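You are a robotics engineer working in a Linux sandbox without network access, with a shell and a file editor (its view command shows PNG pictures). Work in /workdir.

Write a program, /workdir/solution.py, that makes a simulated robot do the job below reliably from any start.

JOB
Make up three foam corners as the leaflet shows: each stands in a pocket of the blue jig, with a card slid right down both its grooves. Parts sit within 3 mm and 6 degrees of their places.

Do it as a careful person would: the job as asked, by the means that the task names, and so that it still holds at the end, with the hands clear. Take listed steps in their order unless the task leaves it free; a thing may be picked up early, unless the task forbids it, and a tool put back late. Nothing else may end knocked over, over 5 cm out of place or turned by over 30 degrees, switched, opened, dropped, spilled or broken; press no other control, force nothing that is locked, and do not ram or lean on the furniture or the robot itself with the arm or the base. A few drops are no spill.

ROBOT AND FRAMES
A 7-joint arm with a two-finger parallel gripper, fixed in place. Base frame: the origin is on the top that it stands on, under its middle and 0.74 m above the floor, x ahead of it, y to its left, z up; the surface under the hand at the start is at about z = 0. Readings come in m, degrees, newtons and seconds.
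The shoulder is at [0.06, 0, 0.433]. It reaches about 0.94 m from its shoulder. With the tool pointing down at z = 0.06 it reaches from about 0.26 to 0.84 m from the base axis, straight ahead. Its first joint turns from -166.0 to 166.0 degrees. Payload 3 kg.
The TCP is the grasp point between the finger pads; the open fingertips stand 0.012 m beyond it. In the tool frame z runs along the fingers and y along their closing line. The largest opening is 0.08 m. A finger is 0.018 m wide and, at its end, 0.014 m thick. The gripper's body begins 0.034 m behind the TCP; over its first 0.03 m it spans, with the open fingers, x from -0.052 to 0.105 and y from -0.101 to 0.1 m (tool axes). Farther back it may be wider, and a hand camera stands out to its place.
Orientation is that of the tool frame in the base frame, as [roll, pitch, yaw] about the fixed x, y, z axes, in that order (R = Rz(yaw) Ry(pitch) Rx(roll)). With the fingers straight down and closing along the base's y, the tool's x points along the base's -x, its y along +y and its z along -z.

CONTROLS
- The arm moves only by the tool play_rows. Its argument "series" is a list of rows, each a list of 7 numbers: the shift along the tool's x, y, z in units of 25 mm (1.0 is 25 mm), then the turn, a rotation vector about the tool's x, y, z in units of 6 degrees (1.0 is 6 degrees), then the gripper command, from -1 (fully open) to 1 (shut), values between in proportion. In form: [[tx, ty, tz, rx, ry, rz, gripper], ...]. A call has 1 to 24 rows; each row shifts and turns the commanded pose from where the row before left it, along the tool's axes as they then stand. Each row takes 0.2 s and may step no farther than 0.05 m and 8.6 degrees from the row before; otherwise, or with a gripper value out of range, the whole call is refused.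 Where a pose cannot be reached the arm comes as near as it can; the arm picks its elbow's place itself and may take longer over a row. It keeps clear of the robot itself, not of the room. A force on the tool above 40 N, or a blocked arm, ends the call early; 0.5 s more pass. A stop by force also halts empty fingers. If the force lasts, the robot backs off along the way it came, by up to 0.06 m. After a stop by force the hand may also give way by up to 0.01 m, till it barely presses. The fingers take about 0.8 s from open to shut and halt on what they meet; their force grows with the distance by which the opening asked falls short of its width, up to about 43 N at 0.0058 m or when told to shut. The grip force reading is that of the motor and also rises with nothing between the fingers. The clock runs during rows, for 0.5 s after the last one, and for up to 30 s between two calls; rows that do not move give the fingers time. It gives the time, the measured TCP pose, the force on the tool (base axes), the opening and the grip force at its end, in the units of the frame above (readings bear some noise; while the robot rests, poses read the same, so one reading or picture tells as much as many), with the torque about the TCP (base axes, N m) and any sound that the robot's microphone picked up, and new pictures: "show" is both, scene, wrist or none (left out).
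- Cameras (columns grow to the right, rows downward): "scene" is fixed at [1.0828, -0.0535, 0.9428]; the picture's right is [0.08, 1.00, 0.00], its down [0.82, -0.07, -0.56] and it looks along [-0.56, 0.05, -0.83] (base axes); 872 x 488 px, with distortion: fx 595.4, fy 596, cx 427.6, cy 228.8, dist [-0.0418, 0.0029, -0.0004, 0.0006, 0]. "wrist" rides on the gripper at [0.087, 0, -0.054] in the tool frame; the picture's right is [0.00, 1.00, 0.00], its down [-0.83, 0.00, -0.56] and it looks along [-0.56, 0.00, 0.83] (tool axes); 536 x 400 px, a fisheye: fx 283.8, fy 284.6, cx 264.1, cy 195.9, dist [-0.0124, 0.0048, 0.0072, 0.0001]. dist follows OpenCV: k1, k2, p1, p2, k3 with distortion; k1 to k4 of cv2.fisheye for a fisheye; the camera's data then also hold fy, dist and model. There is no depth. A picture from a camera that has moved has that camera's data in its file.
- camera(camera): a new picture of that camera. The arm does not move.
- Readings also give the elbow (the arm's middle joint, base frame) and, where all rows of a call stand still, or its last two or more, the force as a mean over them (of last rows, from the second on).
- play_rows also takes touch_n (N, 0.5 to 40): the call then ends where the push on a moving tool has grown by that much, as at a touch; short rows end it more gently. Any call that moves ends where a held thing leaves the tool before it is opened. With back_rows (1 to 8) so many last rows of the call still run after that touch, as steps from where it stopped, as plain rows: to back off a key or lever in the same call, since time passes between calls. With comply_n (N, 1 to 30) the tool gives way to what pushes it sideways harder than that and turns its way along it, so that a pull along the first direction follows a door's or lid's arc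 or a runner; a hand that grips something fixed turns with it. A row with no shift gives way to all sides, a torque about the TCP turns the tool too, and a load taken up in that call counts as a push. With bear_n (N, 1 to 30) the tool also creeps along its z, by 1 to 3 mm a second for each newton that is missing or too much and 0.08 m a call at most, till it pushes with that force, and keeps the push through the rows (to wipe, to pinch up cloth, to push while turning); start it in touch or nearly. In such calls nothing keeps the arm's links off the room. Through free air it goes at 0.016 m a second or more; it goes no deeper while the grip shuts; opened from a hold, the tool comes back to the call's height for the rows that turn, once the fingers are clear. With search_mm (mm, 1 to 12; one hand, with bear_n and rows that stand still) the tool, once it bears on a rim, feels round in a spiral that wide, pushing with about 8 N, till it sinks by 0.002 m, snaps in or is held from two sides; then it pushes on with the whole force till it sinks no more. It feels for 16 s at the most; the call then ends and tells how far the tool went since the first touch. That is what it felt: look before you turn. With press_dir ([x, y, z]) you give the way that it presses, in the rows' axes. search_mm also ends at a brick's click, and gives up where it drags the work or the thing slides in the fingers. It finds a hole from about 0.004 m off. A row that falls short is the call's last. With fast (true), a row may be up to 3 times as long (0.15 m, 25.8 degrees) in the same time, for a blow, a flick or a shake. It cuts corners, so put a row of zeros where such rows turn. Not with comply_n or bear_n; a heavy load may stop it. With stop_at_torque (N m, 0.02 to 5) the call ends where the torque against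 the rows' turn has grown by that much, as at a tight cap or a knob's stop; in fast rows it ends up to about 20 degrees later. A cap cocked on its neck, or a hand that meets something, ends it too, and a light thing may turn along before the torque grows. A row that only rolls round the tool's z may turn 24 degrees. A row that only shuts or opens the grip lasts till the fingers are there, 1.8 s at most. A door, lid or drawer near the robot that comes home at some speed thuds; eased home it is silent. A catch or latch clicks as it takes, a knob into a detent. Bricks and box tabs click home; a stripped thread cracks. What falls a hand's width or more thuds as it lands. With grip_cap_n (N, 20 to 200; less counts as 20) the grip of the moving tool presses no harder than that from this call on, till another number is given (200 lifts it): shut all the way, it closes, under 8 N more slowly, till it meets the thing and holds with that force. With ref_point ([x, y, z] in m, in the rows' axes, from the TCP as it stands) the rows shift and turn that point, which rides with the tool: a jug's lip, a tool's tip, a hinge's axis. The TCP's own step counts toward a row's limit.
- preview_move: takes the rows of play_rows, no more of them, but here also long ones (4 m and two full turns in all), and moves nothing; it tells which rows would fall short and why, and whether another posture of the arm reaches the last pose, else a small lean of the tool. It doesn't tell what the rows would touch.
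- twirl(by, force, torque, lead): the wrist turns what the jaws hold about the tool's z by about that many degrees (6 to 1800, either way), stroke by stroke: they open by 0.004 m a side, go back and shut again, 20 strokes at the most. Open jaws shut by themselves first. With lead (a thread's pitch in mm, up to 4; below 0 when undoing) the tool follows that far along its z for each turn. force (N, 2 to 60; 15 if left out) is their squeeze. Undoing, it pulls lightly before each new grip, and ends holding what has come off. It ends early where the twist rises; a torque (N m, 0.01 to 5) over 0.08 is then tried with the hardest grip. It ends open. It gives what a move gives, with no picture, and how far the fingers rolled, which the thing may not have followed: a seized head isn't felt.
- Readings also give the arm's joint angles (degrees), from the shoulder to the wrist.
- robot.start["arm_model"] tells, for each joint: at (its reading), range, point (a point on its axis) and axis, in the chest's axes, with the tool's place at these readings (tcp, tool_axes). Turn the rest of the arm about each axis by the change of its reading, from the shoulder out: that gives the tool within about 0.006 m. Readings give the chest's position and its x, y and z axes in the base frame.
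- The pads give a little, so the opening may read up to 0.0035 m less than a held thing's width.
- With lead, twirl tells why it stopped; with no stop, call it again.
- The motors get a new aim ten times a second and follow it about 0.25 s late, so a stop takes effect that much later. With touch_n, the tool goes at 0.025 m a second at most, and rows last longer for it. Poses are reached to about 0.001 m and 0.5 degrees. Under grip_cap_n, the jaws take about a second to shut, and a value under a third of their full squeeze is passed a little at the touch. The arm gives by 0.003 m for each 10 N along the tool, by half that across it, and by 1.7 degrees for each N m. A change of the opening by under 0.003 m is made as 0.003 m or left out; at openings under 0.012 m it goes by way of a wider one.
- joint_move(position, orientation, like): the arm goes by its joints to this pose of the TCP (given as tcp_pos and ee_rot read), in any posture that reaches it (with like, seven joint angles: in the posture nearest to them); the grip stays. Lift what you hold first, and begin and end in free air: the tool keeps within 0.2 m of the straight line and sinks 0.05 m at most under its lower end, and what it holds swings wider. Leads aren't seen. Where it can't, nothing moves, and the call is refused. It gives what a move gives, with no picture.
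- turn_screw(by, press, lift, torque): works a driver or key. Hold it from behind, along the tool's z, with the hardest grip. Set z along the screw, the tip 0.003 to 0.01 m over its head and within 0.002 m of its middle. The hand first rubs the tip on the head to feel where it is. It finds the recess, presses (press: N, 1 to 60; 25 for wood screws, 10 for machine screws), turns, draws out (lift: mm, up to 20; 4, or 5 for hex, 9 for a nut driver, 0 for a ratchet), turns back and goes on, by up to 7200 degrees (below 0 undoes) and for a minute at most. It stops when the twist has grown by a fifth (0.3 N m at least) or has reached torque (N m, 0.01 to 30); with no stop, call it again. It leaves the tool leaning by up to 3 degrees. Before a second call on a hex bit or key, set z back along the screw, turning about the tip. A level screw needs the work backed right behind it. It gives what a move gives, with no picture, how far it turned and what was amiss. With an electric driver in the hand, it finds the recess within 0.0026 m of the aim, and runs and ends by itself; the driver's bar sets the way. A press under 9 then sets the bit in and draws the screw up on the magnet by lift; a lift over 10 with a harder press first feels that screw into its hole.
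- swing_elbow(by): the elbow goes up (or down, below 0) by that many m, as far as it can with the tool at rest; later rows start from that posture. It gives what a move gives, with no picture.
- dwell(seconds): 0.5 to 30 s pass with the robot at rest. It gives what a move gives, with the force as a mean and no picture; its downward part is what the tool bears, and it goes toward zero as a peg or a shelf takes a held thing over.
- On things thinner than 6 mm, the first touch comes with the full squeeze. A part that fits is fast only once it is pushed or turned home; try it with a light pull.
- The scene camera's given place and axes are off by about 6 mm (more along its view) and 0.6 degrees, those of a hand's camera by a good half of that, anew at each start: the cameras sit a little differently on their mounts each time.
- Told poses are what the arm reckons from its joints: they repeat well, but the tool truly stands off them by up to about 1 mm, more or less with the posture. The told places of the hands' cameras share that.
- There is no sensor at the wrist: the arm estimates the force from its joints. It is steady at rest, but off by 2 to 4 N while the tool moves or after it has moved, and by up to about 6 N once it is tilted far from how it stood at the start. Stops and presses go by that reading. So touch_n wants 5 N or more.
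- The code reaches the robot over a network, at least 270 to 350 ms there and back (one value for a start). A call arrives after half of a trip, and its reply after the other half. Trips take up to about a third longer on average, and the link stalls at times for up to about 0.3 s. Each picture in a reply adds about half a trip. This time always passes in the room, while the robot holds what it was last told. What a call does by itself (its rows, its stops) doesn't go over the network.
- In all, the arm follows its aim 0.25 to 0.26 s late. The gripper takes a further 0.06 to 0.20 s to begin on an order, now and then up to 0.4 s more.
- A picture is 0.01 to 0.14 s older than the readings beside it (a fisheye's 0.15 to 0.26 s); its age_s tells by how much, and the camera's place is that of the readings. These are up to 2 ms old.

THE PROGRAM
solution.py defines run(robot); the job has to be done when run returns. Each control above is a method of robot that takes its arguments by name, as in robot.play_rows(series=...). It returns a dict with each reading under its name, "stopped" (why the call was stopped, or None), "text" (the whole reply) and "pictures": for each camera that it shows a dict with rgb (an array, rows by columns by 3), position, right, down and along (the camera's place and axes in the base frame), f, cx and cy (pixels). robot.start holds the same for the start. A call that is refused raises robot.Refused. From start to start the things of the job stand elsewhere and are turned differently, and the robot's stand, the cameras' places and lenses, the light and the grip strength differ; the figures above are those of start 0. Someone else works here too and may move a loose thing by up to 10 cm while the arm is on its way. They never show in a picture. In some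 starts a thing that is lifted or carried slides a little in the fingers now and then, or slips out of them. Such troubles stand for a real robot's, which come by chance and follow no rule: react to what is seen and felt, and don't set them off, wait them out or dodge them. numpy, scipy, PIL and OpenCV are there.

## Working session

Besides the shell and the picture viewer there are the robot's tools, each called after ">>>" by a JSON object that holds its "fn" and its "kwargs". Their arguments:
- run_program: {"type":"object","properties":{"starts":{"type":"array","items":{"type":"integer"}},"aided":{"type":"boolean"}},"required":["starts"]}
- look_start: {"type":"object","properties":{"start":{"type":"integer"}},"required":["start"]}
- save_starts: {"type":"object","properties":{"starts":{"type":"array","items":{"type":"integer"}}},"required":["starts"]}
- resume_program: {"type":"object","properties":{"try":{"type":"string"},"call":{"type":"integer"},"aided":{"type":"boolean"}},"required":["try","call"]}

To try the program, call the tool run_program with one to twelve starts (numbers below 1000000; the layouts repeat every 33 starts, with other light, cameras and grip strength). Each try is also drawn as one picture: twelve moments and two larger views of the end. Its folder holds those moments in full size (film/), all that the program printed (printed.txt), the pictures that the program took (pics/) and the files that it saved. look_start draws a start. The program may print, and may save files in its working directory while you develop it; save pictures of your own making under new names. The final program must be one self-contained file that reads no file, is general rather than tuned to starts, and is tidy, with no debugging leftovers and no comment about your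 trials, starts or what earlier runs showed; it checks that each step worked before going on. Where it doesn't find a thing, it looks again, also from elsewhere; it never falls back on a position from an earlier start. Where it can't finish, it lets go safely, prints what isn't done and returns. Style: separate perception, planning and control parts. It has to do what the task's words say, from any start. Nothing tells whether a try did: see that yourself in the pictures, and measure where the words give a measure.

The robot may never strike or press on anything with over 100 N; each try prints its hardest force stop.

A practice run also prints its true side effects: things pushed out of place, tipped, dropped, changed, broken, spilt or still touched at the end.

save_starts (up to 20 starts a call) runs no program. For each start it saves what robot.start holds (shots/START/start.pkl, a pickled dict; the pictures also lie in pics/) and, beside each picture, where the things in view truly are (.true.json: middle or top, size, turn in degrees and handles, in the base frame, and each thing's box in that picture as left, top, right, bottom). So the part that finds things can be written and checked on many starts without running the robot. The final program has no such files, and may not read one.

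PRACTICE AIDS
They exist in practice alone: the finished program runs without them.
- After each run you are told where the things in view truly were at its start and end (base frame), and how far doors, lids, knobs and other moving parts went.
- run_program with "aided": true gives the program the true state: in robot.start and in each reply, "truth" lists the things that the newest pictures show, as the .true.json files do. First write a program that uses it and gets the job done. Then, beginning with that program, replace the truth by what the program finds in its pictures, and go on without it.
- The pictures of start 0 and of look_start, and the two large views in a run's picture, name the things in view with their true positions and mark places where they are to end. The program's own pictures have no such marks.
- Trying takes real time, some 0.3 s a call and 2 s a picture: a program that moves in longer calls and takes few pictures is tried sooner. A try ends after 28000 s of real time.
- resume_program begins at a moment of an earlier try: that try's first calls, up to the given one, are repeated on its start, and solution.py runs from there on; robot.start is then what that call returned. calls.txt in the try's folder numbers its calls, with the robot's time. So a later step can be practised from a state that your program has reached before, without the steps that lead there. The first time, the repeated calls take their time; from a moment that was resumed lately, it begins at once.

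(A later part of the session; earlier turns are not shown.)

```bash
cd /workdir; ls; ls src dev; wc -l src/*.py; python3 dev/lint.py | tail -30; pgrep -af toyrun
```

```text
__pycache__
dev
pics
runs
shots
solution.py
src
start0
tmp
dev:
base.py
build.sh
cases.py
colours.py
debug.py
ed10.py
ed11.py
ed17.py
ed18.py
ed19.py
ed20.py
ed21.py
ed22.py
ed23.py
ev.sh
exp1.py
exp10.py
exp11.py
exp12.py
exp13.py
exp2.py
exp3.py
exp4.py
exp5.py
exp6.py
exp7.py
exp7b.py
exp8.py
exp9.py
fitgeo.py
geo.py
inject.py
inject_aside.py
inject_pocket.py
lib.py
lint.py
loop.sh
measure.py
mont.py
plinth.py
plinth2.py
rd.py
reach.py
show.py
slides.py
strips.py
sub.py
t1.py
t18.py
t2.py
t3.py
t4.py
t5.py
t6.py
tcard.py
tcard2.py
tcase.py
tcast.py
tedge.py
telbow.py
tfind.py
tflat.py
theld.py
theld2.py
tkraft.py
tkraft2.py
tleaf.py
tleaf2.py
tloop.py
tlow.py
tmap.py
tnip.py
tnudge.py
topen.py
toy.py
toyrun.py
toysaid.py
toyscoops.py
toyshow.py
toyside.py
toysum.py
tp.py
tpale.py
tpale2.py
tplan.py
tproud.py
tr.py
tr.sh
tscoop.py
tscoop2.py
tseq.py
tstray.py
ttip.py
ttumble.py
twhite.py
wb.py

src:
a_head.py
b_view.py
c_find.py
c_stray.py
d_plan.py
d_stray.py
e_control.py
f_scout.py
g_job.py
   358 src/a_head.py
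   298 src/b_view.py
   274 src/c_find.py
   146 src/c_stray.py
   390 src/d_plan.py
   453 src/d_stray.py
   151 src/e_control.py
   346 src/f_scout.py
   632 src/g_job.py
  3048 total
UNUSED ['run']
DUP set()
NODOC ['merits', 'merits', 'queue_up', 'line_up', 'line_up']
TIGHT 41 turn(axis, degrees):
TIGHT 308 placed(pose, parts):
TIGHT 364 ramp(values, low, hi
TIGHT 658 Kind:
TIGHT 769 table_outline(view):
3048 lines
```

```bash
cd /workdir; cat src/d_stray.py
```

```text
# ---- Taking up a stray card ----------------------------------------------------------

HALF_TURN = level_pose(0, 0, 0, 180)
END_FOR_END = turn_about(CARD.middle, [0, 1, 0], 180)
FACE_UP = make_pose((0, -CARD_HEIGHT / 2, MM), turn([1, 0, 0], -90))
ON_SIDE = make_pose(CARD_WIDTH / 2 * UP, turn([0, 1, 0], 90)) @ make_pose(-CARD.middle)
END_HOLDS = [(np.eye(4), card_in_hand(CARD_GRIP_DEPTHS[0], slant) @ level_pose(aside * MM, 0, 0))
             for slant, aside in ((0, 0), (22, 0), (45, 0), (55, 0), (0, 13), (0, -13))]
SIDE_HOLDS = [(ON_SIDE, card_in_hand(CARD_GRIP_DEPTHS[0]) @ level_pose(aside * MM, 0, CARD_HEIGHT - CARD_WIDTH))
              for aside in (0, 12, -12, 24, -24)]

# Kinds of scoop: the opening, how much nearer to its tip than in the pinch the pad meets the card, and the card's rise.
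FLAT_OPENING, STEEP_OPENING = 28 * MM, 40 * MM
DEEP_SCOOPS, SHALLOW_SCOOPS = ([(FLAT_OPENING, lead * MM, rise) for rise in (30, 35, 40, 45)] for lead in (1, 11))
STEEP_SCOOPS = [(STEEP_OPENING, lead * MM, rise) for rise in (45, 52, 60, 68) for lead in (5, 11)]
STEEP_SCOOPS += [(STEEP_OPENING, 17 * MM, rise) for rise in (52, 60, 68)]


def stands_at(card, place):
    """Whether a card stands at a place, whichever way round or up."""
    offset = transform(inverse(place), transform(card, CARD.middle)) - CARD.middle
    return np.all(np.abs(offset) < np.array([5, 4, 9]) * MM) and min(np.abs(np.diag(card.T @ place)[1:3])) > 0.99


def room_under(card, things):
    """How far a card can sink till it meets a thing or the table."""
    points, height = transform(card, CARD.edge_points), max(lowest(CARD, card), 0)
    return next((depth for depth in np.arange(0, height, 2 * MM) if gap_from(points - (depth + MM) * UP, things) < 0),
                height)


def scoop_way(lying, stance, held, things, kind):
    """The tool's poses that raise a lying card about the x of a frame under its far edge, which sinks where it can."""
    opening, lead, rise = kind
    height, raised = 2 * transform(stance, CARD.middle)[2], lying @ make_pose(axes=turn([1, 0, 0], -rise))
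    sink = room_under(raised @ stance, things) * UP * (rise > 0)
    stages = [(angle, -1.5 * MM) for angle in np.arange(0, rise - np.degrees(0.6 * opening / CARD_HEIGHT), 6)]
    shifts = [transform(lying, turn([1, 0, 0], -angle) @ UP * (height + room)) - sink * angle / rise
              - transform(raised, [0, -opening / 2, height - lead])
              for angle, room in [(0, 5 * MM)] * bool(stages) + stages]
    way = [shifted(raised @ inverse(held), shift) for shift in [*shifts, -sink]]
    return [backed_off(way[0], 0.03), *way]


def scoops(reach, card, holds, edge, things, stretch=0.01, kinds=DEEP_SCOOPS):
    """Ways to take a stray card by a free edge, which one pad raises till it lies along the fingers.

    A hold is the card's pose in a frame under its lower edge, and that frame in the tool's.
    Each result is the tool's poses from the approach to the pinch, the opening, and the card in the tool's frame.
    """
    for stance, held in holds:
        for frame in sorted((pose @ inverse(stance) for pose in (card, card @ END_FOR_END)), key=lambda f: -f[2, 2]):
            lying = frame if frame[2, 1] > 0 else frame @ HALF_TURN
            stands = lying[2, 1] < 0.5
            slope = 90 if stands else np.degrees(np.arctan2(lying[2, 2], lying[2, 1]))
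            if slope < -10 or (held[2, 2] > -0.99 and not stands):
                continue
            for kind in dict.fromkeys((opening, lead * (not stands), min(90 - slope, rise))
                                      for opening, lead, rise in kinds):
                ways = [scoop_way(lying, stance, held @ flip, things, kind) for flip in (np.eye(4), HALF_TURN)]
                for way in sorted(ways, key=lambda way: -reach.roll_spare(way[-1])):
                    if (lean_of(way[0]) < 70 and reach.allows(way, stretch, 10 + stretch / 2 / MM)
                            and hand_has_room(way[1::3] + way[2:3] + way[::len(way) - 1], kind[0], things, edge)
                            and gap(hand_parts(way[1], kind[0]), [(CARD, card)]) > MM):
                        yield way, kind[0], held @ stance


def plan_scoops(reach, card, futile, edge, things, steep):
    """The scoops that haven't failed twice, the surest first; no steep ones where a miss could send the card down."""
    if steep and edge.inside(footing(card)) < 0.05:
        return
    ranks = [STEEP_SCOOPS] if steep else [DEEP_SCOOPS, SHALLOW_SCOOPS]
    for holds, kinds in itertools.product((END_HOLDS, SIDE_HOLDS), ranks):
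        for scoop in scoops(reach, card, holds, edge, things, kinds=kinds):
            if sum(apart(scoop[0][1], way[1])[0] < 0.01 for way in futile) < 2:
                yield scoop


def plan_slot(reach, stand, slots, held, edge, things):
    """The first of some slots that a held card can be stood in, and the card's pose in the stand's frame; or None.

    A card that is held by its side is stood on its other side, where it can then be taken by an end.
    """
    upright = abs(held[2, 2]) > 0.3
    for slot in slots:
        places = [SLOTS[slot] @ flip @ (np.eye(4) if upright else ON_SIDE) for flip in (np.eye(4), HALF_TURN)]
        for place in sorted(places, key=lambda place: -reach.roll_spare(stand @ place @ inverse(held))):
            tool = stand @ place @ inverse(held)
            if (reach.allows([tool]) and hand_has_room([tool], 10 * MM, things, edge, 0.0)
                    and (upright or any(scoops(reach, stand @ place, END_HOLDS, edge, things, 0.02)))):
                return slot, place
    return None


# ---- Pushing a stray card to where it can be taken up --------------------------------

SKIM = 3 * MM  # fingertips planned so high over a surface are let down till they touch it
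SHOVE_HEIGHTS = np.array([3, 9, 17, 27, 33, 46, 60]) * MM
RUN_UP, LEAST_SHOVE = 7 * MM, 10 * MM
EASY, GAMBLE = 6, 20  # costs, counted in plain pushes: of an easy series at the most, and of a shove that may do harm
SHUT_TIPS = np.array(list(itertools.product((-8, 0, 8), (-13, -4, 4, 13), [12]))) * MM
JUTTING = 15 * MM  # a card whose middle lies nearer than this to the table's edge juts over it
PUSH_STEP, PUSH_RADII, MOST_PLACES = 5 * MM, (0.262, 0.755), 1200
ROOMY = 45 * MM  # with this much room round a card the hand can push it almost any way
CARD_SWAY = 26 * MM  # a push this far off its middle turns a card as much as it slides it
CARD_RIM = np.linspace(CARD_OUTLINE, np.roll(CARD_OUTLINE, -1, axis=0), 8).reshape(-1, 3)
CARD_RIM_NORMALS = np.tile([-UP, [1, 0, 0], UP, [-1, 0, 0]], (8, 1))
LYING_CARD = transform(FACE_UP, CARD_RIM[np.arange(len(CARD_RIM)) % 8 < 4]) * [0.88, 0.92, 1]


class Relief:
    """Charts of the table: how high the things stand over each spot, and how far from them it lies."""

    CELL = 2 * MM

    def __init__(self, things):
        self.tops = np.zeros(self._cells(WORKSPACE[1])[::-1] + 1, np.float32)
        parts = [transform(pose, [[*xy, z] for xy in outline for z in levels])
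                 for solid, pose in things + ROBOT_BODY for outline, *levels in solid.prisms]
        for corners in sorted(parts, key=lambda corners: corners[:, 2].max()):
            cv2.fillConvexPoly(self.tops, cv2.convexHull(self._cells(corners)), corners[:, 2].max())
        self.wide_tops = cv2.dilate(self.tops, cv2.getStructuringElement(cv2.MORPH_ELLIPSE, (5, 5)))
        self.rooms = cv2.distanceTransform(np.uint8(self.tops == 0), cv2.DIST_L2, 5) * self.CELL

    def _cells(self, points):
        return np.int32((np.clip(points[..., :2], *WORKSPACE) - WORKSPACE[0]) / self.CELL + 0.5)

    def under(self, points, chart=None):
        cells = self._cells(points)
        return (self.tops if chart is None else chart)[cells[..., 1], cells[..., 0]]

    def routes(self, goals, centre, radius):
        """A chart of how far a card has to go, round the things and round a circle, to the nearest of some places."""
        free = np.uint8(self.rooms > CARD_WIDTH / 2 - 2 * self.CELL)
        cv2.circle(free, self._cells(centre).tolist(), int(radius / self.CELL), 0, -1)
        reached, lengths = np.zeros_like(free), np.full(free.shape, np.inf)
        for goal in goals:
            reached[tuple(self._cells(goal[:3, 3])[::-1])] = 1
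        for length in np.arange(0, 0.8, 5 * self.CELL):
            lengths[(reached > 0) & np.isinf(lengths)] = length
            reached = cv2.dilate(reached, cv2.getStructuringElement(cv2.MORPH_ELLIPSE, (11, 11))) & free
        return lengths


def finger_way(reach, way, opening, edge, things):
    """Poses of the tool, turned either way round, along which the hand has room; None if it has none."""
    for flip in sorted((np.eye(4), HALF_TURN), key=lambda flip: -reach.roll_spare(way[0] @ flip)):
        poses = [pose @ flip for pose in way]
        if (min(map(reach.wrist_radius, poses)) > PUSH_RADII[0] and reach.allows(poses)
                and hand_has_room(poses, opening, things, edge)):
            return poses
    return None


def grounded(way, edge):
    """A way that skims a surface, begun so low that the fingertips touch it; beyond the table, begun at its level."""
    return [shifted(way[0], (-2 * SKIM if edge.margin(way[0]) > 0 else MM / 2 - SKIM) * UP), *way[1:]]


def rim_facing(card, way):
    """Points on those of a card's edges that face a level direction; on all, if the card stands steeply across it."""
    return transform(card, CARD_RIM[(CARD_RIM_NORMALS @ card[:3, :3].T @ way > 0.15) | (abs(card[:3, 1] @ way) > 0.6)])


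def snags(card, way, relief):
    """How far a card can slide till it comes over a thing, and till it runs into one."""
    leading, lengths = rim_facing(card, way), np.arange(-3, 250, 3) * MM
    tops = relief.under(leading + lengths[:, None, None] * way)
    rises = np.diff(tops, axis=0, prepend=tops[:1]) > MM
    return [lengths[met.any(axis=1)].min(initial=np.inf) for met in (rises, rises & (tops > leading[:, 2] + 1.5 * MM))]


def shove_lines(reach, card, edge, things, relief):
    """Frames at a card's middle along whose x it can be slid, each with a cost and how far to slide it.

    That is till it is clear of the things, or a little way where it may snag on one. It is a gamble to slide it
    towards a thing that will block it, or well away from the table's edge.
    """
    points, middle = transform(card, CARD.edge_points) * [1, 1, 0] + MM * UP, transform(card, CARD.middle)
    lines = [np.cross(card[:3, 1], UP) if abs(card[2, 1]) < 0.98 else card[:3, 0]]
    lines += [pose[:3, 0] for solid, pose in things if solid is JIG or solid is STAND and apart(pose, card)[0] < 0.2]
    for line, swing in itertools.product(lines, range(0, 360, 45)):
        frame = level_pose(*middle[:2], 0, np.degrees(np.arctan2(line[1], line[0])) + swing)
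        way = frame[:3, 0]
        needed = next((length for length in np.arange(0.03, 0.25, 0.01)
                       if gap_from(points + length * way, things) > 8 * MM), 0.25)
        snag, block = snags(card, way, relief)
        length, setback = min(needed, snag + 0.03, block - 4 * MM), max(-needed * way @ edge.pose[:3, 1], 0)
        goal, radius = shifted(frame, length * way), reach.radius(frame)
        if (length > LEAST_SHOVE and edge.margin(goal) > 0.03
                and min(radius, INNER_RADIUS) <= reach.radius(goal) <= max(radius, PUSH_RADII[1] - 0.08)):
            cost = needed + 2 * setback + 0.1 * (snag < needed) + 0.25 * (block < needed) + 0.03 * (swing % 90 > 0)
            yield frame, cost + GAMBLE * (block < needed or setback > 0.05), length


def shoves(reach, card, edge, things, relief, most):
    """Ways of the shut fingers that slide a card that is propped on a thing or lies on one; the cheapest first."""
    options, steps = [], np.arange(0, 0.27, PUSH_STEP)
    for frame, cost, length in shove_lines(reach, card, edge, things, relief):
        along, across, up = transform(inverse(frame), rim_facing(card, -frame[:3, 0])).T
        for yaw, aside, height in itertools.product((90, 0, 45, 135), np.arange(-32, 33, 4) * MM, SHOVE_HEIGHTS):
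            met = (np.abs(across - aside) < 8 * MM) & (up < height + 0.025)
            if not met.any() or up[met].max() < height - SKIM - MM or up[met][along[met].argmin()] > height + 0.015:
                continue
            hand = make_pose(FINGERTIP * UP, turn(UP, yaw) @ HAND_DOWN)
            tips = transform(hand, SHUT_TIPS)
            start = frame @ level_pose(along[met].min() - tips[:, 0].max() - RUN_UP, aside, height)
            tops = relief.under(transform(start, tips) + steps[:, None, None] * frame[:3, 0], relief.wide_tops)
            free = steps[tops.max(axis=1) > height - MM].min(initial=np.inf) - RUN_UP - PUSH_STEP
            skims = height < 0.02 and abs(height - SKIM - tops[0].max()) < MM
            overlap = up[met].max() - height + (SKIM if skims else -5 * MM)
            flaws = 3 * abs(aside) + height + 0.15 * (overlap < MM / 2) + 0.02 * (yaw % 90 > 0)
            flaws += 0.1 * (free < length) + 6 * max(0.025 - min(free, length), 0) + GAMBLE * (free < 0.02)
            if overlap > -MM and free > LEAST_SHOVE and cost + flaws < most:
                way = [shifted(start @ hand, step * frame[:3, 0])
                       for step in steps[steps < min(free, length) + RUN_UP + PUSH_STEP]]
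                options.append((cost + flaws, way[:-1:2] + way[-1:], skims))
    for _, way, skims in sorted(options, key=lambda option: option[0]):
        if (hand_has_room([way[0], shifted(way[0], 0.02 * UP)], 0, [(CARD, card)], edge)
                and (way := finger_way(reach, way, 0, edge, things))):
            yield grounded(way, edge) if skims else way, 0.0


def pushed_places(tips, half_length, half_width):
    """Where a card comes to, step by step, as the slippery corners of the fingertips push its edge at -x.

    It ends where they come near an end of that edge.
    """
    place = np.eye(4)
    for corners in tips:
        for _ in range(8):
            local = transform(inverse(place), corners)
            ahead, aside, _ = local[local[:, 0].argmax()]
            give = max(ahead + half_length, 0) / (1 + (aside / CARD_SWAY) ** 2)
            place = place @ level_pose(give, 0, 0, -np.degrees(give * aside / CARD_SWAY ** 2))
        if ahead > -half_length - MM and abs(aside) > half_width:
            return
        yield place


def make_push(side, opening, skew, aside, bend, lean, steps):
    """A push on one side of a lying card: the tool's poses and the card's places, in the frame of the card's footing.

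    The fingers stand askew to the edge, meet it a part of its half off its middle, and turn by the bend at each step.
    The hand leans forward, over the card.
    """
    half_length, half_width = np.roll([CARD_WIDTH / 2, CARD_HEIGHT / 2], side // 90)
    tips = np.array([[x, y * (opening / 2 + 10 * MM), 0] for x in (-9 * MM, 9 * MM) for y in (-1, 1)])
    tips = transform(level_pose(0, 0, 0, skew), tips + 4 * MM * np.sign(tips) * [0, not opening, 0])
    lead = tips[tips[:, 0] > tips[:, 0].max() - MM].mean(axis=0)
    start = make_pose([-half_length - 8 * MM, aside * half_width, 0] - lead)
    step = level_pose(0, 0, 0, bend / 2) @ level_pose(PUSH_STEP, 0, 0, bend / 2)
    poses = [level_pose(PUSH_STEP * min(count, 2), 0, 0) @ np.linalg.matrix_power(step, max(count - 2, 0)) @ start
             for count in range(steps)]
    places = list(pushed_places([transform(pose, tips) for pose in poses], half_length, half_width - 4 * MM))
    frame, hand = level_pose(0, 0, 0, side), make_pose((FINGERTIP + SKIM) * UP, turn(UP, skew) @ HAND_DOWN)
    leaning = turn_about(lead + SKIM * UP, [0, 1, 0], lean) @ hand
    return frame @ poses[:len(places)] @ leaning, frame @ places @ inverse(frame), opening


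class Pushes:
    """All the pushes on a lying card, by both fingertips, straight on or round a bend, or by the shut fingers.

    Their steps stand one after another in the arrays, those of each push from one of the starts on.
    """

    def __init__(self):
        kinds = [(CARD_OPENING, 0, 0, bend, lean, 36) for lean in (0, 15) for bend in (0, 1.5, -1.5, 3, -3)]
        kinds += [(0.0, 90, 0, 0, 0, 36)] + [(0.0, skew, aside, 0, lean, 12) for lean in (0, 15)
                                             for aside in (0, 0.45, -0.45) for skew in range(0, 180, 15 + lean)]
        tools, places, self.openings = zip(*(make_push(side, *kind) for kind in kinds for side in range(0, 360, 90)))
        counts = np.array([len(poses) for poses in tools])
        self.starts, self.tools, self.places = np.cumsum(counts) - counts, np.vstack(tools), np.vstack(places)
        self.ends = self.starts + counts
        hands = np.repeat([self._hand(opening) for opening in self.openings], counts, axis=0)
        self.hands = np.einsum("nij,nkj->nki", self.tools[:, :3, :3], hands) + self.tools[:, None, :3, 3]
        self.cards = np.array([transform(place, LYING_CARD) for place in self.places])

    @staticmethod
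    def _hand(opening):
        """Points round the fingertips and the palm, and last four on its fittings for each way round of the hand."""
        tips = itertools.product((-11 * MM, 11 * MM), np.linspace(-1, 1, 3) * (opening / 2 + 16 * MM), [14 * MM])
        palm = itertools.product((-0.034, 0.034), np.linspace(-0.105, 0.105, 11), [-0.03])
        fittings = [(side * x, y, z) for side in (1, -1) for x, z in ((0.118, -0.04), (-0.054, -0.048))
                    for y in (-0.022, 0.022)]
        return [*tips, *palm, [0, 0.105, -0.03], [0, -0.105, -0.03], *fittings]

    def free(self, reach, place, edge, relief, tops):
        """The pushes from a place that are free of trouble for card and hand: the tool's poses, opening, card's end."""
        hands, cards, tools = transform(place, self.hands), transform(place, self.cards), place @ self.tools
        ends, clear = place @ self.places, relief.under(hands, tops) < hands[..., 2]
        radii = reach.wrist_radius(tools)
        free = clear[:, :-8].all(axis=1) & (radii > PUSH_RADII[0]) & (radii < PUSH_RADII[1])
        free &= np.all(relief.under(cards) <= relief.under(transform(place, LYING_CARD)), axis=1)
        free &= edge.inside(ends) > min(JUTTING - PUSH_STEP, edge.inside(place) - MM)
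        towards_stop = tools[:, :3, 0] @ turn(UP, reach.roll_range.mean()) @ reach.outward(place)
        stops = self.starts
        for fittings, sign in ((slice(-8, -4), 1), (slice(-4, None), -1)):
            possible = free & clear[:, fittings].all(axis=1) & (sign * towards_stop < 0.8)
            blocked = np.r_[np.flatnonzero(~possible), len(free)]
            stops = np.maximum(stops, np.minimum(blocked[np.searchsorted(blocked, self.starts)], self.ends))
        return [(tools[start:last + 1], opening, ends[last])
                for start, stop, opening in zip(self.starts, stops, self.openings)
                for last in range(stop - 1, start + (2 if edge.inside(place) < 0.03 else 4), -3)]


def guided_pushes(place, jig, edge, relief):
    """Pushes of the shut fingers, off a card's middle for want of room, that slide it along a side of the jig."""
    for quarter in range(0, 360, 90):
        frame, half_width = levelled(jig) @ level_pose(0, 0, 0, quarter), JIG.size[1 - quarter // 90 % 2] / 2
        card = inverse(frame) @ place
        along, across, _ = transform(card @ FACE_UP, CARD_RIM).T
        if abs(card[1, 3]) < half_width or np.abs(across).min() > half_width + 0.025:
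            continue
        squared = level_pose(*card[:3, 3], 90 * round(yaw_of(card) / 90))
        for lane in card[1, 3] + np.sign(card[1, 3]) * np.array([0, 7, 14, 21]) * MM:
            first = along[np.abs(across - lane) < 0.015].min(initial=card[0, 3]) - 0.022
            hand, way = make_pose((first, lane, FINGERTIP + SKIM), turn(UP, 90) @ HAND_DOWN), []
            for length in np.arange(0, 0.4, PUSH_STEP):
                way.append(frame @ shifted(hand, [length, 0, 0]))
                end = frame @ shifted(squared, [max(length - 0.008, 0), 0, 0])
                if relief.under(transform(end, LYING_CARD)).any() or edge.inside(end) < JUTTING - PUSH_STEP:
                    break
                if length > 0.03 and (len(way) % 3 == 0 or edge.inside(end) < JUTTING):
                    yield np.array(way), 0.0, end


def juts_well(reach, place, edge, things):
    """Whether a card that juts over the table's edge at a place, or a little less, could well be scooped up."""
    card = shifted(place, -3 * MM * edge.pose[:3, 1]) @ FACE_UP
    return (abs(place[:3, 1] @ edge.pose[:3, 1]) > 0.64
            and edge.span[0] + 0.04 < edge.along(place) < edge.span[1] - 0.04
            and any(scoops(reach, card, END_HOLDS, edge, things, 0.022)))


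def is_new(way, futile):
    """Whether a way leads in another direction than those of some others."""
    directions = [unit((poses[-1] - poses[0])[:2, 3]) for poses in (way, *futile)]
    return all(directions[0] @ other < 0.9 for other in directions[1:])


def push_costs(reach, pushes, edge, relief):
    """A push costs 1; more by shut or leaning fingers, and where it leaves the card close to a thing or the robot."""
    ends = np.array([end for _, _, end in pushes])
    kinds = np.array([1 + 0.3 * (not opening) + 0.3 * (way[0, 2, 2] > -0.99) for way, opening, _ in pushes])
    rims = np.einsum("nij,kj->nki", ends[:, :3, :3], LYING_CARD) + ends[:, None, :3, 3]
    rooms = np.minimum(relief.under(rims, relief.rooms).min(axis=1),
                       np.linalg.norm(ends[:, :2, 3] - reach.shoulder[:2], axis=1) - CARD_RADIUS + 0.015)
    return kinds + 2 * np.maximum(1 - rooms / ROOMY, 0) * (edge.inside(ends) > JUTTING)


def place_key(place, edge):
    """What a search tells the places of a lying card apart by."""
    return edge.inside(place) < JUTTING, *(place[:2, 3] // 0.015), yaw_of(place) % 180 // 12


def plan_push(reach, card, futile, edge, things, relief, most):
    """The first of a cheap series of pushes by which a lying card comes to jut well; None if all cost over the most."""
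    known, order, start = Pushes(), itertools.count(), footing(card)
    goals = (edge.pose @ level_pose(along, -0.01, 0, yaw) for along in np.arange(*edge.span, 0.03) for yaw in (-35, 35))
    routes = relief.routes([goal for goal in goals if juts_well(reach, goal, edge, things)], reach.shoulder,
                           min(reach.radius(start), CARD_RADIUS) - 0.02)
    queue, seen, ranks = [], set(), {}

    def queue_up(pushes, cost=0, first=None):
        for (way, opening, end), more in zip(pushes, push_costs(reach, pushes, edge, relief) if pushes else []):
            total, left, key = cost + more, relief.under(end[:3, 3], routes), place_key(end, edge)
            rank = total + left / 0.06
            if (total + left / 0.17 < most and rank < ranks.get(key, np.inf)
                    and (edge.inside(end) < JUTTING or edge.margin(end) > 0.025)):
                heapq.heappush(queue, (rank, next(order), total, end.copy(), first or (way, opening), bool(first)))
                if first:
                    ranks[key] = rank

    queue_up(known.free(reach, start, edge, relief, relief.tops)
             + list(guided_pushes(start, next(pose for solid, pose in things if solid is JIG), edge, relief)))
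    while queue and len(seen) < MOST_PLACES:
        _, _, cost, place, (way, opening), checked = heapq.heappop(queue)
        if place_key(place, edge) in seen:
            continue
        if not checked:
            if not (way := is_new(way, futile) and finger_way(reach, [*way[:-1:2], way[-1]], opening, edge, things)):
                continue
            way = grounded(way, edge)
        if edge.inside(place) < JUTTING and juts_well(reach, place, edge, things):
            return way, opening
        seen.add(place_key(place, edge))
        queue_up(known.free(reach, place, edge, relief, relief.wide_tops), cost, (way, opening))
    return None


def plan_nudge(reach, card, futile, edge, things, most):
    """The fingers' next way and opening for a stray card, unlike some futile ways; None if there is none."""
    relief, flat = Relief(things), abs(card[2, 1]) > 0.97
    if not flat or relief.under(transform(footing(card), LYING_CARD)).any():
        options = shoves(reach, card, edge, things, relief, most)
        shove = next((shove for shove in options if is_new(shove[0], futile)), None)
        if shove or not flat or lowest(CARD, card) > SKIM:
            return shove
    return plan_push(reach, card, futile, edge, things, relief, most)


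# ---- Righting a corner that lies like a roof, with its apex up -----------------------

HINGE = np.array([14.75, -14.75, 0]) * MM  # the middle of the floor's edge that it tips over
HOOK = np.array([-9, 9, 92]) * MM  # where the fingers lift it
SADDLE_OPENING = 66 * MM


def lies_like_a_roof(foam):
    return foam[2, :3] @ APEX > 0.9


def plan_tipping(reach, foam, edge, things, margin=0.0):
    """Poses of the shut fingers that slip under the ridge of a corner lying like a roof, and tip it onto its floor."""
    def tipped(angle):
        return foam @ turn_about(HINGE, np.cross(UP, APEX), angle)

    if edge.inside(tipped(90)) < 0.03 + margin or gap([(FOAM, tipped(80))], tall(things)) <= margin:
        return None
    for lean in (45, 35):
        tool = foam @ make_pose(HOOK, turn(np.cross(APEX, UP), lean) @ np.c_[-UP, np.cross(APEX, UP), -APEX])
        tool = tool @ make_pose((-11 * MM, 0, -3 * MM))
        way = [backed_off(tool, 0.035)] + [shifted(tool, transform(tipped(angle), HOOK) - transform(foam, HOOK))
                                           for angle in range(0, 64, 9)]
        if (reach.allows(way, LEAST_SPARE + margin, 15 + 2 * margin / MM)
                and gap(whole_hand(way[0], 0), things) > margin and hand_has_room(way, 0, things, edge)):
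            return way
    return None


def plan_saddle(reach, foam, edge, things):
    """Poses of fingers astride a corner's ridge that turn it, push it sideways and turn it so that it can be tipped."""
    ridge, along = transform(foam, APEX_FOOT + 45 * MM * UP), unit(foam[:3, 2] * [1, 1, 0])
    starts = [make_pose(ridge - (SADDLE_OPENING / 2 - FINGERTIP - MM) * UP, np.c_[way, np.cross(way, UP), -UP])
              for way in (along, -along)]
    twists, lengths = range(-120, 121, 30), (0, 0.04, -0.04, 0.08, -0.08, 0.13, -0.13)
    progress = np.clip(np.linspace(0, 3, 10)[:, None] - [0, 1, 2], 0, 1)
    for first, length, second in sorted(itertools.product(twists, lengths, twists),
                                        key=lambda move: np.abs(move) @ [1, 2 / MM, 1])[1:]:
        shift = length * turn(UP, first) @ np.cross(UP, along)
        changes = [shifted(turn_about(ridge, UP, a * first + c * second), b * shift) for a, b, c in progress]
        if (plan_tipping(reach, changes[-1] @ foam, edge, things, 10 * MM)
                and all(gap([(FOAM, change @ foam)], things) > -4 * MM for change in changes)):
            for start in starts:
                way = [change @ start for change in changes]
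                headings = [reach.split(pose)[1] for pose in way]
                if (reach.allows(way) and np.abs(np.diff(headings)).max() < 90
                        and hand_has_room(way, SADDLE_OPENING, tall(things), edge)):
                    return way[::3]
    return None
```

```bash
cd /workdir; cat tmp/p_noguide.py; cat dev/toyrun.py; (nohup sh -c 'python3 dev/toyrun.py l "$(cat tmp/flat.txt)"; PATCH=tmp/p_noguide.py python3 dev/toyrun.py m "$(cat tmp/flat.txt)"' > tmp/l.out 2>&1 &) ; cat dev/build.sh
```

```text
def guided_pushes(*a): return []
import os; os.environ['OMP_NUM_THREADS'] = os.environ['OPENBLAS_NUM_THREADS'] = '1'
exec(open('/workdir/dev/toy.py').read())
import collections, multiprocessing, io, contextlib, traceback
cv2.setNumThreads(1)
NAMES = {id(v): k for k, v in dict(FOAM=FOAM, JIG=JIG, STAND=STAND, CARD=CARD, LEAFLET_BERTH=LEAFLET_BERTH).items()}
def one(seed):
    t = time.time(); j = case(seed); w0 = where(j)
    if SKIP(w0): return None
    with contextlib.redirect_stdout(io.StringIO()) as said:
        try: r = j.story()
        except Exception: r = 'CRASH'; print(traceback.format_exc())
    log = [(e[0], e[1], e[2], [(NAMES[id(s)], p) for s, p in e[3]]) for e in j.log if len(e) > 3]
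    return dict(seed=seed, lay=j.lay, k=j.k, first=w0, last=where(j), result=r, log=log, said=said.getvalue(), time=time.time() - t, jams=j.arm.jams)
if __name__ == '__main__':
    seeds = eval(sys.argv[2]); SKIP = eval('lambda w: ' + (sys.argv[3] if len(sys.argv) > 3 else 'False')); out = []
    with multiprocessing.Pool(2) as pool:
        for r in pool.imap_unordered(one, seeds):
            if r: out.append(r); pickle.dump(out, open(f'/workdir/tmp/toy_{sys.argv[1]}.pkl', 'wb')) if len(out) % 10 == 0 else 0
    pickle.dump(out, open(f'/workdir/tmp/toy_{sys.argv[1]}.pkl', 'wb'))
#!/bin/bash
cd /workdir
if [ "$1" = final ]; then cat src/*.py > solution.py; else cat src/*.py dev/debug.py > solution.py; fi
python3 -c "import ast;ast.parse(open('/workdir/solution.py').read())" && wc -l solution.py
```

```bash
cd /workdir; cat src/a_head.py src/b_view.py | head -420
```

```text
"""Make up three foam corners: stand each in a pocket of the jig and slide a card down both its grooves.

The parts of this file, each of which builds on those before it:
  Geometry     poses, and the shapes of the things and of the hand
  Perception   finds the things by fitting those shapes to the edges and colours in pictures
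  Planning     works out grips, ways and places without moving the robot
  Control      moves the arm and takes pictures
  Tracking     looks about and keeps what is known of where the things are
  The job      its steps, each with a check of its outcome, and what to do after a setback

Lengths are in metres and angles in degrees. A pose is a 4 x 4 matrix, in the base frame unless said otherwise.
A thing or part is a pair (shape, pose). A foam corner is called "foam" in names, to tell it from a shape's corners.
"""
import contextlib
import heapq
import itertools

import cv2
import numpy as np
from scipy.ndimage import gaussian_filter
from scipy.optimize import least_squares
from scipy.spatial.transform import Rotation
from scipy.stats import siegelslopes

MM = 0.001
UP = np.array([0.0, 0.0, 1.0])


class Trouble(Exception):
    """A step of the job could not be done."""


class DeadEnd(Trouble):
    """A step of the job could not be done, and trying it again at once is of no use."""


# ======================================================================================
# Geometry
# ======================================================================================

# ---- Poses ---------------------------------------------------------------------------

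def turn(axis, degrees):
    return Rotation.from_rotvec(np.radians(degrees) * np.asarray(axis, float)).as_matrix()


def make_pose(position=(0, 0, 0), axes=np.eye(3)):
    pose = np.eye(4)
    pose[:3, :3], pose[:3, 3] = axes, position
    return pose


def level_pose(x, y, z, yaw=0.0):
    return make_pose((x, y, z), turn(UP, yaw))


def inverse(pose):
    return make_pose(-pose[:3, :3].T @ pose[:3, 3], pose[:3, :3].T)


def transform(pose, points):
    return np.asarray(points) @ pose[:3, :3].T + pose[:3, 3]


def turn_about(point, axis, degrees):
    return make_pose(point, turn(axis, degrees)) @ make_pose(-point)


def shifted(pose, offset):
    return make_pose(pose[:3, 3] + offset, pose[:3, :3])


def backed_off(tool, distance):
    return tool @ make_pose((0, 0, -distance))


def at_height(pose, height):
    return shifted(pose, (height - pose[2, 3]) * UP)


def step_pose(step):
    """The pose of a step [x, y, z, rotation vector in degrees]."""
    return make_pose(step[:3], Rotation.from_rotvec(step[3:], degrees=True).as_matrix())


def step_between(first, second):
    """The step, in the axes of the first pose, that leads to the second."""
    change = inverse(first) @ second
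    return np.r_[change[:3, 3], Rotation.from_matrix(change[:3, :3]).as_rotvec(degrees=True)]


def apart(first, second):
    """Distance and angle between two poses."""
    step = step_between(first, second)
    return np.linalg.norm(step[:3]), np.linalg.norm(step[3:])


def yaw_of(pose):
    return np.degrees(np.arctan2(pose[1, 0] - pose[0, 1], pose[0, 0] + pose[1, 1]))


def angle_between(first, second):
    return np.degrees(np.arctan2(np.linalg.norm(np.cross(first, second)), np.dot(first, second)))


def tilt_of(pose):
    return angle_between(pose[:3, 2], UP)


def lean_of(tool):
    return angle_between(tool[:3, 2], -UP)


def unit(vectors):
    return vectors / np.linalg.norm(vectors, axis=-1, keepdims=True)


def levelled(pose):
    """The level pose on the table under a pose."""
    return level_pose(*pose[:2, 3], 0, yaw_of(pose))


def around(pose, radius):
    """A square area of the table: its least and its greatest x and y."""
    return pose[:2, 3] + np.array([[-radius], [radius]])


def hull_of(points):
    """The outline, seen from above, round some points."""
    return cv2.convexHull(np.float32(points)[:, :2].copy())[:, 0]


def depth_within(points, position):
    """How far, seen from above, a position lies within the outline round some points (below 0 outside)."""
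    return cv2.pointPolygonTest(hull_of(points), position[:2].tolist(), True)


# ---- Shapes --------------------------------------------------------------------------

FAR = 0.04  # gaps wider than this aren't told apart


def prism(outline, low, high):
    """An upright convex prism from measures in millimetres, its outline made anticlockwise."""
    outline = np.array(outline, float) * MM
    following = np.roll(outline, -1, axis=0)
    if np.sum(outline[:, 0] * following[:, 1] - outline[:, 1] * following[:, 0]) < 0:
        outline = outline[::-1]
    return outline, low * MM, high * MM


def box(x0, x1, y0, y1, z0, z1):
    return prism([(x0, y0), (x1, y0), (x1, y1), (x0, y1)], z0, z1)


class Solid:
    """A rigid shape made of prisms, with points along its outer edges and over its faces."""

    def __init__(self, prisms, colours=None, edge_gap=3 * MM, skin_gap=8 * MM):
        self.prisms = prisms
        self.hulls = [self._planes(*p) for p in prisms]
        self.corners = np.array([[*xy, z] for outline, *levels in prisms for xy in outline for z in levels])
        self.size = np.ptp(self.corners, axis=0)
        self.middle = self.corners.min(axis=0) + self.size / 2
        self.edge_points, self.edge_ways, self.edge_faces = self._edges(np.broadcast_to(edge_gap, len(prisms)))
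        self.skin, self.skin_normals, owners = self._skin(skin_gap)
        self.skin_colours = np.array(colours or [""] * len(prisms))[owners]

    @staticmethod
    def _planes(outline, low, high):
        sides = np.roll(outline, -1, axis=0) - outline
        normals = unit(np.c_[sides[:, 1], -sides[:, 0], np.zeros(len(sides))])
        return np.vstack([normals, UP, -UP]), np.r_[(normals[:, :2] * outline).sum(axis=1), high, -low]

    def _edges(self, gaps):
        """Points along the outer edges, the ways of those edges, and the normals of the two faces at each."""
        found = []
        for (outline, low, high), (normals, _), gap in zip(self.prisms, self.hulls, gaps):
            for i, (a, b) in enumerate(zip(outline, np.roll(outline, -1, axis=0))):
                for start, end, other in (([*a, high], [*b, high], UP), ([*a, low], [*b, low], -UP),
                                          ([*a, low], [*a, high], normals[(i - 1) % len(outline)])):
                    span = np.subtract(end, start)
                    count = max(1, round(np.linalg.norm(span) / gap))
                    found += [(start + span * (k + 0.5) / count, unit(span), normals[i], other)
                              for k in range(count)]
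        points, ways, first, second = (np.array(column) for column in zip(*found))
        free = np.ones(len(points), bool)
        for one, other in ((first, second), (second, first)):
            free &= self.distance(points + 0.3 * MM * one - 0.1 * MM * other) > 0
        return points[free], ways[free], np.stack([first, second], axis=1)[free]

    def _skin(self, gap):
        """Points over the outer faces, their normals, and the prisms that they belong to."""
        def spread(length):
            count = max(1, round(length / gap))
            return (np.arange(count) + 0.5) / count * length

        found = []
        for owner, ((outline, low, high), (normals, limits)) in enumerate(zip(self.prisms, self.hulls)):
            for a, b, normal in zip(outline, np.roll(outline, -1, axis=0), normals):
                found += [([*(a + unit(b - a) * s), low + h], normal, owner)
                          for s in spread(np.linalg.norm(b - a)) for h in spread(high - low)]
            axes = np.array([unit(outline[1] - outline[0]), -normals[0, :2]])
            flat = outline @ axes.T
            for offset in itertools.product(*(spread(size) for size in np.ptp(flat, axis=0))):
                xy = (flat.min(axis=0) + offset) @ axes
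                if np.all(normals[:-2, :2] @ xy < limits[:-2]):
                    found += [([*xy, high], UP, owner), ([*xy, low], -UP, owner)]
        points, normals, owners = (np.array(column) for column in zip(*found))
        free = self.distance(points + 0.3 * MM * normals) > 0
        return points[free], normals[free], owners[free]

    def distance(self, points):
        """How far points lie outside the shape (below 0 inside)."""
        return np.min([(points @ normals.T - limits).max(axis=1) for normals, limits in self.hulls], axis=0)

    def nearest(self, points):
        """How near the nearest of some points comes to the shape, but FAR at the most."""
        near = np.all(np.abs(points - self.middle) < self.size / 2 + FAR, axis=1)
        return self.distance(points[near]).min(initial=FAR)

    def hides(self, points, eye, margin=-0.05 * MM):
        """Which points the shape, grown by the margin, hides from the eye."""
        hidden = np.zeros(len(points), bool)
        sight = eye - points
        for normals, limits in self.hulls:
            rate = sight @ normals.T
            rate[np.abs(rate) < 1e-12] = 1e-12
            crossing = (limits + margin - points @ normals.T) / rate
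            enter = np.where(rate < 0, crossing, 0).max(axis=1)
            leave = np.where(rate > 0, crossing, 1).min(axis=1)
            hidden |= np.maximum(enter, 0) < np.minimum(leave, 1)
        return hidden


def foam_shape():
    """Origin under the middle; wall 0 runs along x at +y, wall 1 along y at -x."""
    def from_apex(outline, low, high):
        return prism([(u - 45, 45 - v) for u, v in outline], low, high)

    def block(u0, u1, v0, v1, low, high):
        return from_apex([(u0, v0), (u1, v0), (u1, v1), (u0, v1)], low, high)

    wall_and_lip = [(0, 90, 0, 20, 0, 100), (84, 90, 20, 24.8, 18, 92), (76, 90, 24.8, 29.5, 18, 92)]
    prisms = [block(*b) for b in wall_and_lip] + [block(*b[2:4], *b[:2], *b[4:]) for b in wall_and_lip]
    prisms += [block(20, 30, 20, 30, 18, 92), block(24.8, 36, 24.8, 36, 18, 92),
               from_apex([(0, 0), (90, 0), (90, 29.5), (29.5, 90), (0, 90)], 0, 18)]
    return Solid(prisms, ["white"] * len(prisms))


def jig_shape():
    """Origin under the middle; a blue plate with three fences round each pocket."""
    prisms = [box(-172.5, 172.5, -60, 60, 0, 14)]
    along, across = unit(np.array([1.0, 1.0])), unit(np.array([1.0, -1.0]))
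    for x in (-113, 0, 113):
        bar = [np.array([x, 0]) + along * a + across * b
               for a, b in ((-30.5, 27.4), (30.5, 27.4), (30.5, 34.4), (-30.5, 34.4))]
        prisms += [box(x - 50.7, x - 43.7, -44.3, 42.7, 14, 30), box(x - 42.7, x + 44.3, 43.7, 50.7, 14, 30),
                   prism(bar, 14, 26)]
    return Solid(prisms, ["blue"] + ["wood"] * 9, edge_gap=4 * MM)


def stand_shape():
    """Origin under the middle; a plate with a pair of rails for each card."""
    prisms = [box(-85, 85, -85, 85, 0, 6)]
    for x, y in itertools.product((-42, 42), (-55, 0, 55)):
        prisms += [box(x - 19, x + 19, y + side * 1.4, y + side * 8.4, 6, 24) for side in (-1, 1)]
    return Solid(prisms, ["wood"] * len(prisms), edge_gap=[3 * MM] + [12 * MM] * (len(prisms) - 1))


def finger_shape(side):
    """One finger in the tool's frame, with the jaws shut."""
    return Solid([box(-9, 9, 0, side * 14, -10, 12), box(-10, 10, side * 4, side * 20, -20, -10),
                  box(-11, 11, side * 8, side * 27, -36, -20)], edge_gap=5 * MM)


FOAM = foam_shape()
JIG = jig_shape()
STAND = stand_shape()
CARD = Solid([box(-25.5, 25.5, -1, 1, 0, 82)], ["kraft"])
LEAFLET = Solid([box(-210, 210, 0, 2, 0, 300)], ["pale"], 6 * MM, 20 * MM)
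LEAFLET_BERTH = Solid([box(-230, 230, -18, 120, *levels) for levels in itertools.pairwise((0, 25, 50, 70, 320))],
                      edge_gap=0.04, skin_gap=0.2)
FINGERS = {side: finger_shape(side) for side in (-1, 1)}
PALM = Solid([box(-21, 21, -101, 101, -60, -34), box(-32, 32, -103, 103, -125, -60)], edge_gap=8 * MM)
HAND_FITTINGS = Solid([box(-52, -20, -20, 20, -95, -50), box(72, 116, -20, 20, -90, -42),
                       box(30, 75, -10, 10, -112, -62), box(-55, 55, -55, 55, -270, -125)], edge_gap=8 * MM)
ROBOT_BODY = [(Solid([box(-150, 150, -220, 220, 0, 106)], edge_gap=0.2, skin_gap=0.2), np.eye(4))]

FINGERTIP = 12 * MM  # how far the fingers reach beyond the grasp point
RAIL_HEIGHT = 18 * MM
FOAM_HEIGHT, CARD_HEIGHT, CARD_WIDTH = 100 * MM, 82 * MM, 51 * MM
WALL, WALL_AND_LIP = 20 * MM, 29.5 * MM  # a wall's thickness, and the same at its end
LIP_BEGINS = 76 * MM  # from the apex along a wall
APEX_FOOT = np.array([-45, 45, 0]) * MM
APEX = unit(APEX_FOOT)
WALL_WAYS = np.array([[1.0, 0, 0], [0, -1.0, 0]])
CARD_OUTLINE = np.array([[-25.5, 0, 0], [25.5, 0, 0], [25.5, 0, 82], [-25.5, 0, 82]]) * MM
LEAFLET_LEAN = turn([1, 0, 0], -30)
WORKSPACE = np.array([[-0.25, -0.85], [1.1, 0.85]])

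# Where a corner stands in the jig's frame, and a card in a corner's and in the stand's frame.
POCKETS = [level_pose((x + 3.1) * MM, -3.1 * MM, 14 * MM) for x in (-113, 0, 113)]
GROOVES = [level_pose(12 * MM, 22.6 * MM, 18 * MM), level_pose(-22.6 * MM, -12 * MM, 18 * MM, 90)]
SLOTS = [level_pose(x * MM, y * MM, 6 * MM) for x, y in itertools.product((-42, 42), (-55, 0, 55))]


# ---- Shapes at poses -----------------------------------------------------------------

def placed(pose, parts):
    return [(solid, pose @ place) for solid, place in parts]


def cards_in(stand, slots):
    return [(CARD, stand @ SLOTS[i]) for i in slots]


def hand_parts(tool, opening):
    """The parts of the hand that its camera can see."""
    fingers = [(finger, tool @ make_pose((0, side * opening / 2, 0))) for side, finger in FINGERS.items()]
    return [(PALM, tool), *fingers]


def whole_hand(tool, opening):
    return hand_parts(tool, opening) + [(HAND_FITTINGS, tool)]


def tall(things):
    """The things that reach higher than a carried corner's underside."""
    return [thing for thing in things if thing[0] not in (JIG, STAND)]


def points_of(parts):
    return np.vstack([transform(pose, points) for solid, pose in parts for points in (solid.edge_points, solid.skin)])


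def gap_from(points, things):
    return min([solid.nearest(transform(inverse(pose), points)) for solid, pose in things], default=FAR)


def gap(parts, things):
    """The least gap between some parts and some things, both lists of (shape, pose)."""
    return gap_from(points_of(parts), things)


def lowest(solid, pose):
    return transform(pose, solid.corners)[:, 2].min()


def clearance(parts, things):
    """The least gap between some parts and the things or the table."""
    return min(gap(parts, things), *(lowest(*part) - 6 * MM for part in parts))


def footing(card):
    """A level pose on the table under a card's middle, with its y along the card."""
    return level_pose(*transform(card, CARD.middle)[:2], 0, np.degrees(np.arctan2(-card[0, 2], card[1, 2])))


# ======================================================================================
# Perception
# ======================================================================================

# ---- Pictures ------------------------------------------------------------------------

def ramp(values, low, high):
    """0 up to the low bound, 1 from the high bound on, and in proportion between."""
    return np.clip((values - low) / (high - low), 0, 1)


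def colour_cast(rgb):
    """The camera's tint: the logarithms of red, green and blue over green, where things are about grey."""
    levels = np.log(np.asarray(rgb, np.float32)[::3, ::3].reshape(-1, 3) + 4)
    tints = (levels - levels[:, 1:2])[(levels[:, 1] > np.log(50)) & (levels.max(axis=1) < np.log(250))]
    grey = (np.abs(tints[:, 0] - tints[:, 2] - 0.08) < 0.25) & (np.abs(tints.sum(axis=1) + 0.04) < 0.13)
    return np.median(tints[grey], axis=0) if grey.sum() > 20 else np.zeros(3, np.float32)


def camera_pose(picture):
    axes = np.array([picture["right"], picture["down"], picture["along"]], float).T
    return make_pose(picture["position"], Rotation.from_matrix(axes).as_matrix())


class View:
    """One picture with its camera: where that is told to be, and where it is with its mount's error."""

    def __init__(self, picture, cast, told, mount_error=None, tool=None, opening=0.0):
        self.cast, self.told, self.calibrated = cast, told, mount_error is not None
        self.pose = told @ mount_error if self.calibrated else told
        self.focal = np.array([picture["f"], picture.get("fy", picture["f"])])
        self.centre = np.array([picture["cx"], picture["cy"]])
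        self.dist = np.r_[picture.get("dist", []), np.zeros(5)]
        self.fisheye = picture.get("model") == "fisheye"
        self.image = cv2.GaussianBlur(np.asarray(picture["rgb"], np.float32), (0, 0), 0.7)
        self.tool = tool
        self.hand = [] if tool is None else hand_parts(tool, opening)
        self._colours = self._edge_maps = None

    @property
    def eye(self):
        return self.pose[:3, 3]

    def project(self, points, pose=None):
        """Pixels of points, for the camera's own pose or another."""
        pose = self.pose if pose is None else pose
        local = (points - pose[:3, 3]) @ pose[:3, :3]
        flat, depth, k = local[..., :2], local[..., 2], self.dist
        if self.fisheye:
            radius = np.linalg.norm(flat, axis=-1) + 1e-12
            angle = np.minimum(np.arctan2(radius, depth), 1.5)
            a2 = angle ** 2
            flat = flat * (angle * (1 + a2 * (k[0] + a2 * (k[1] + a2 * (k[2] + a2 * k[3])))) / radius)[..., None]
        else:
            x, y = np.moveaxis(np.clip(flat / np.maximum(depth, 1e-6)[..., None], -1.3, 1.3), -1, 0)
            r2 = x * x + y * y
            scale = 1 + r2 * (k[0] + r2 * (k[1] + r2 * k[4]))
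            flat = np.stack([x * scale + 2 * k[2] * x * y + k[3] * (r2 + 2 * x * x),
                             y * scale + 2 * k[3] * x * y + k[2] * (r2 + 2 * y * y)], axis=-1)
        return flat * self.focal + self.centre
```

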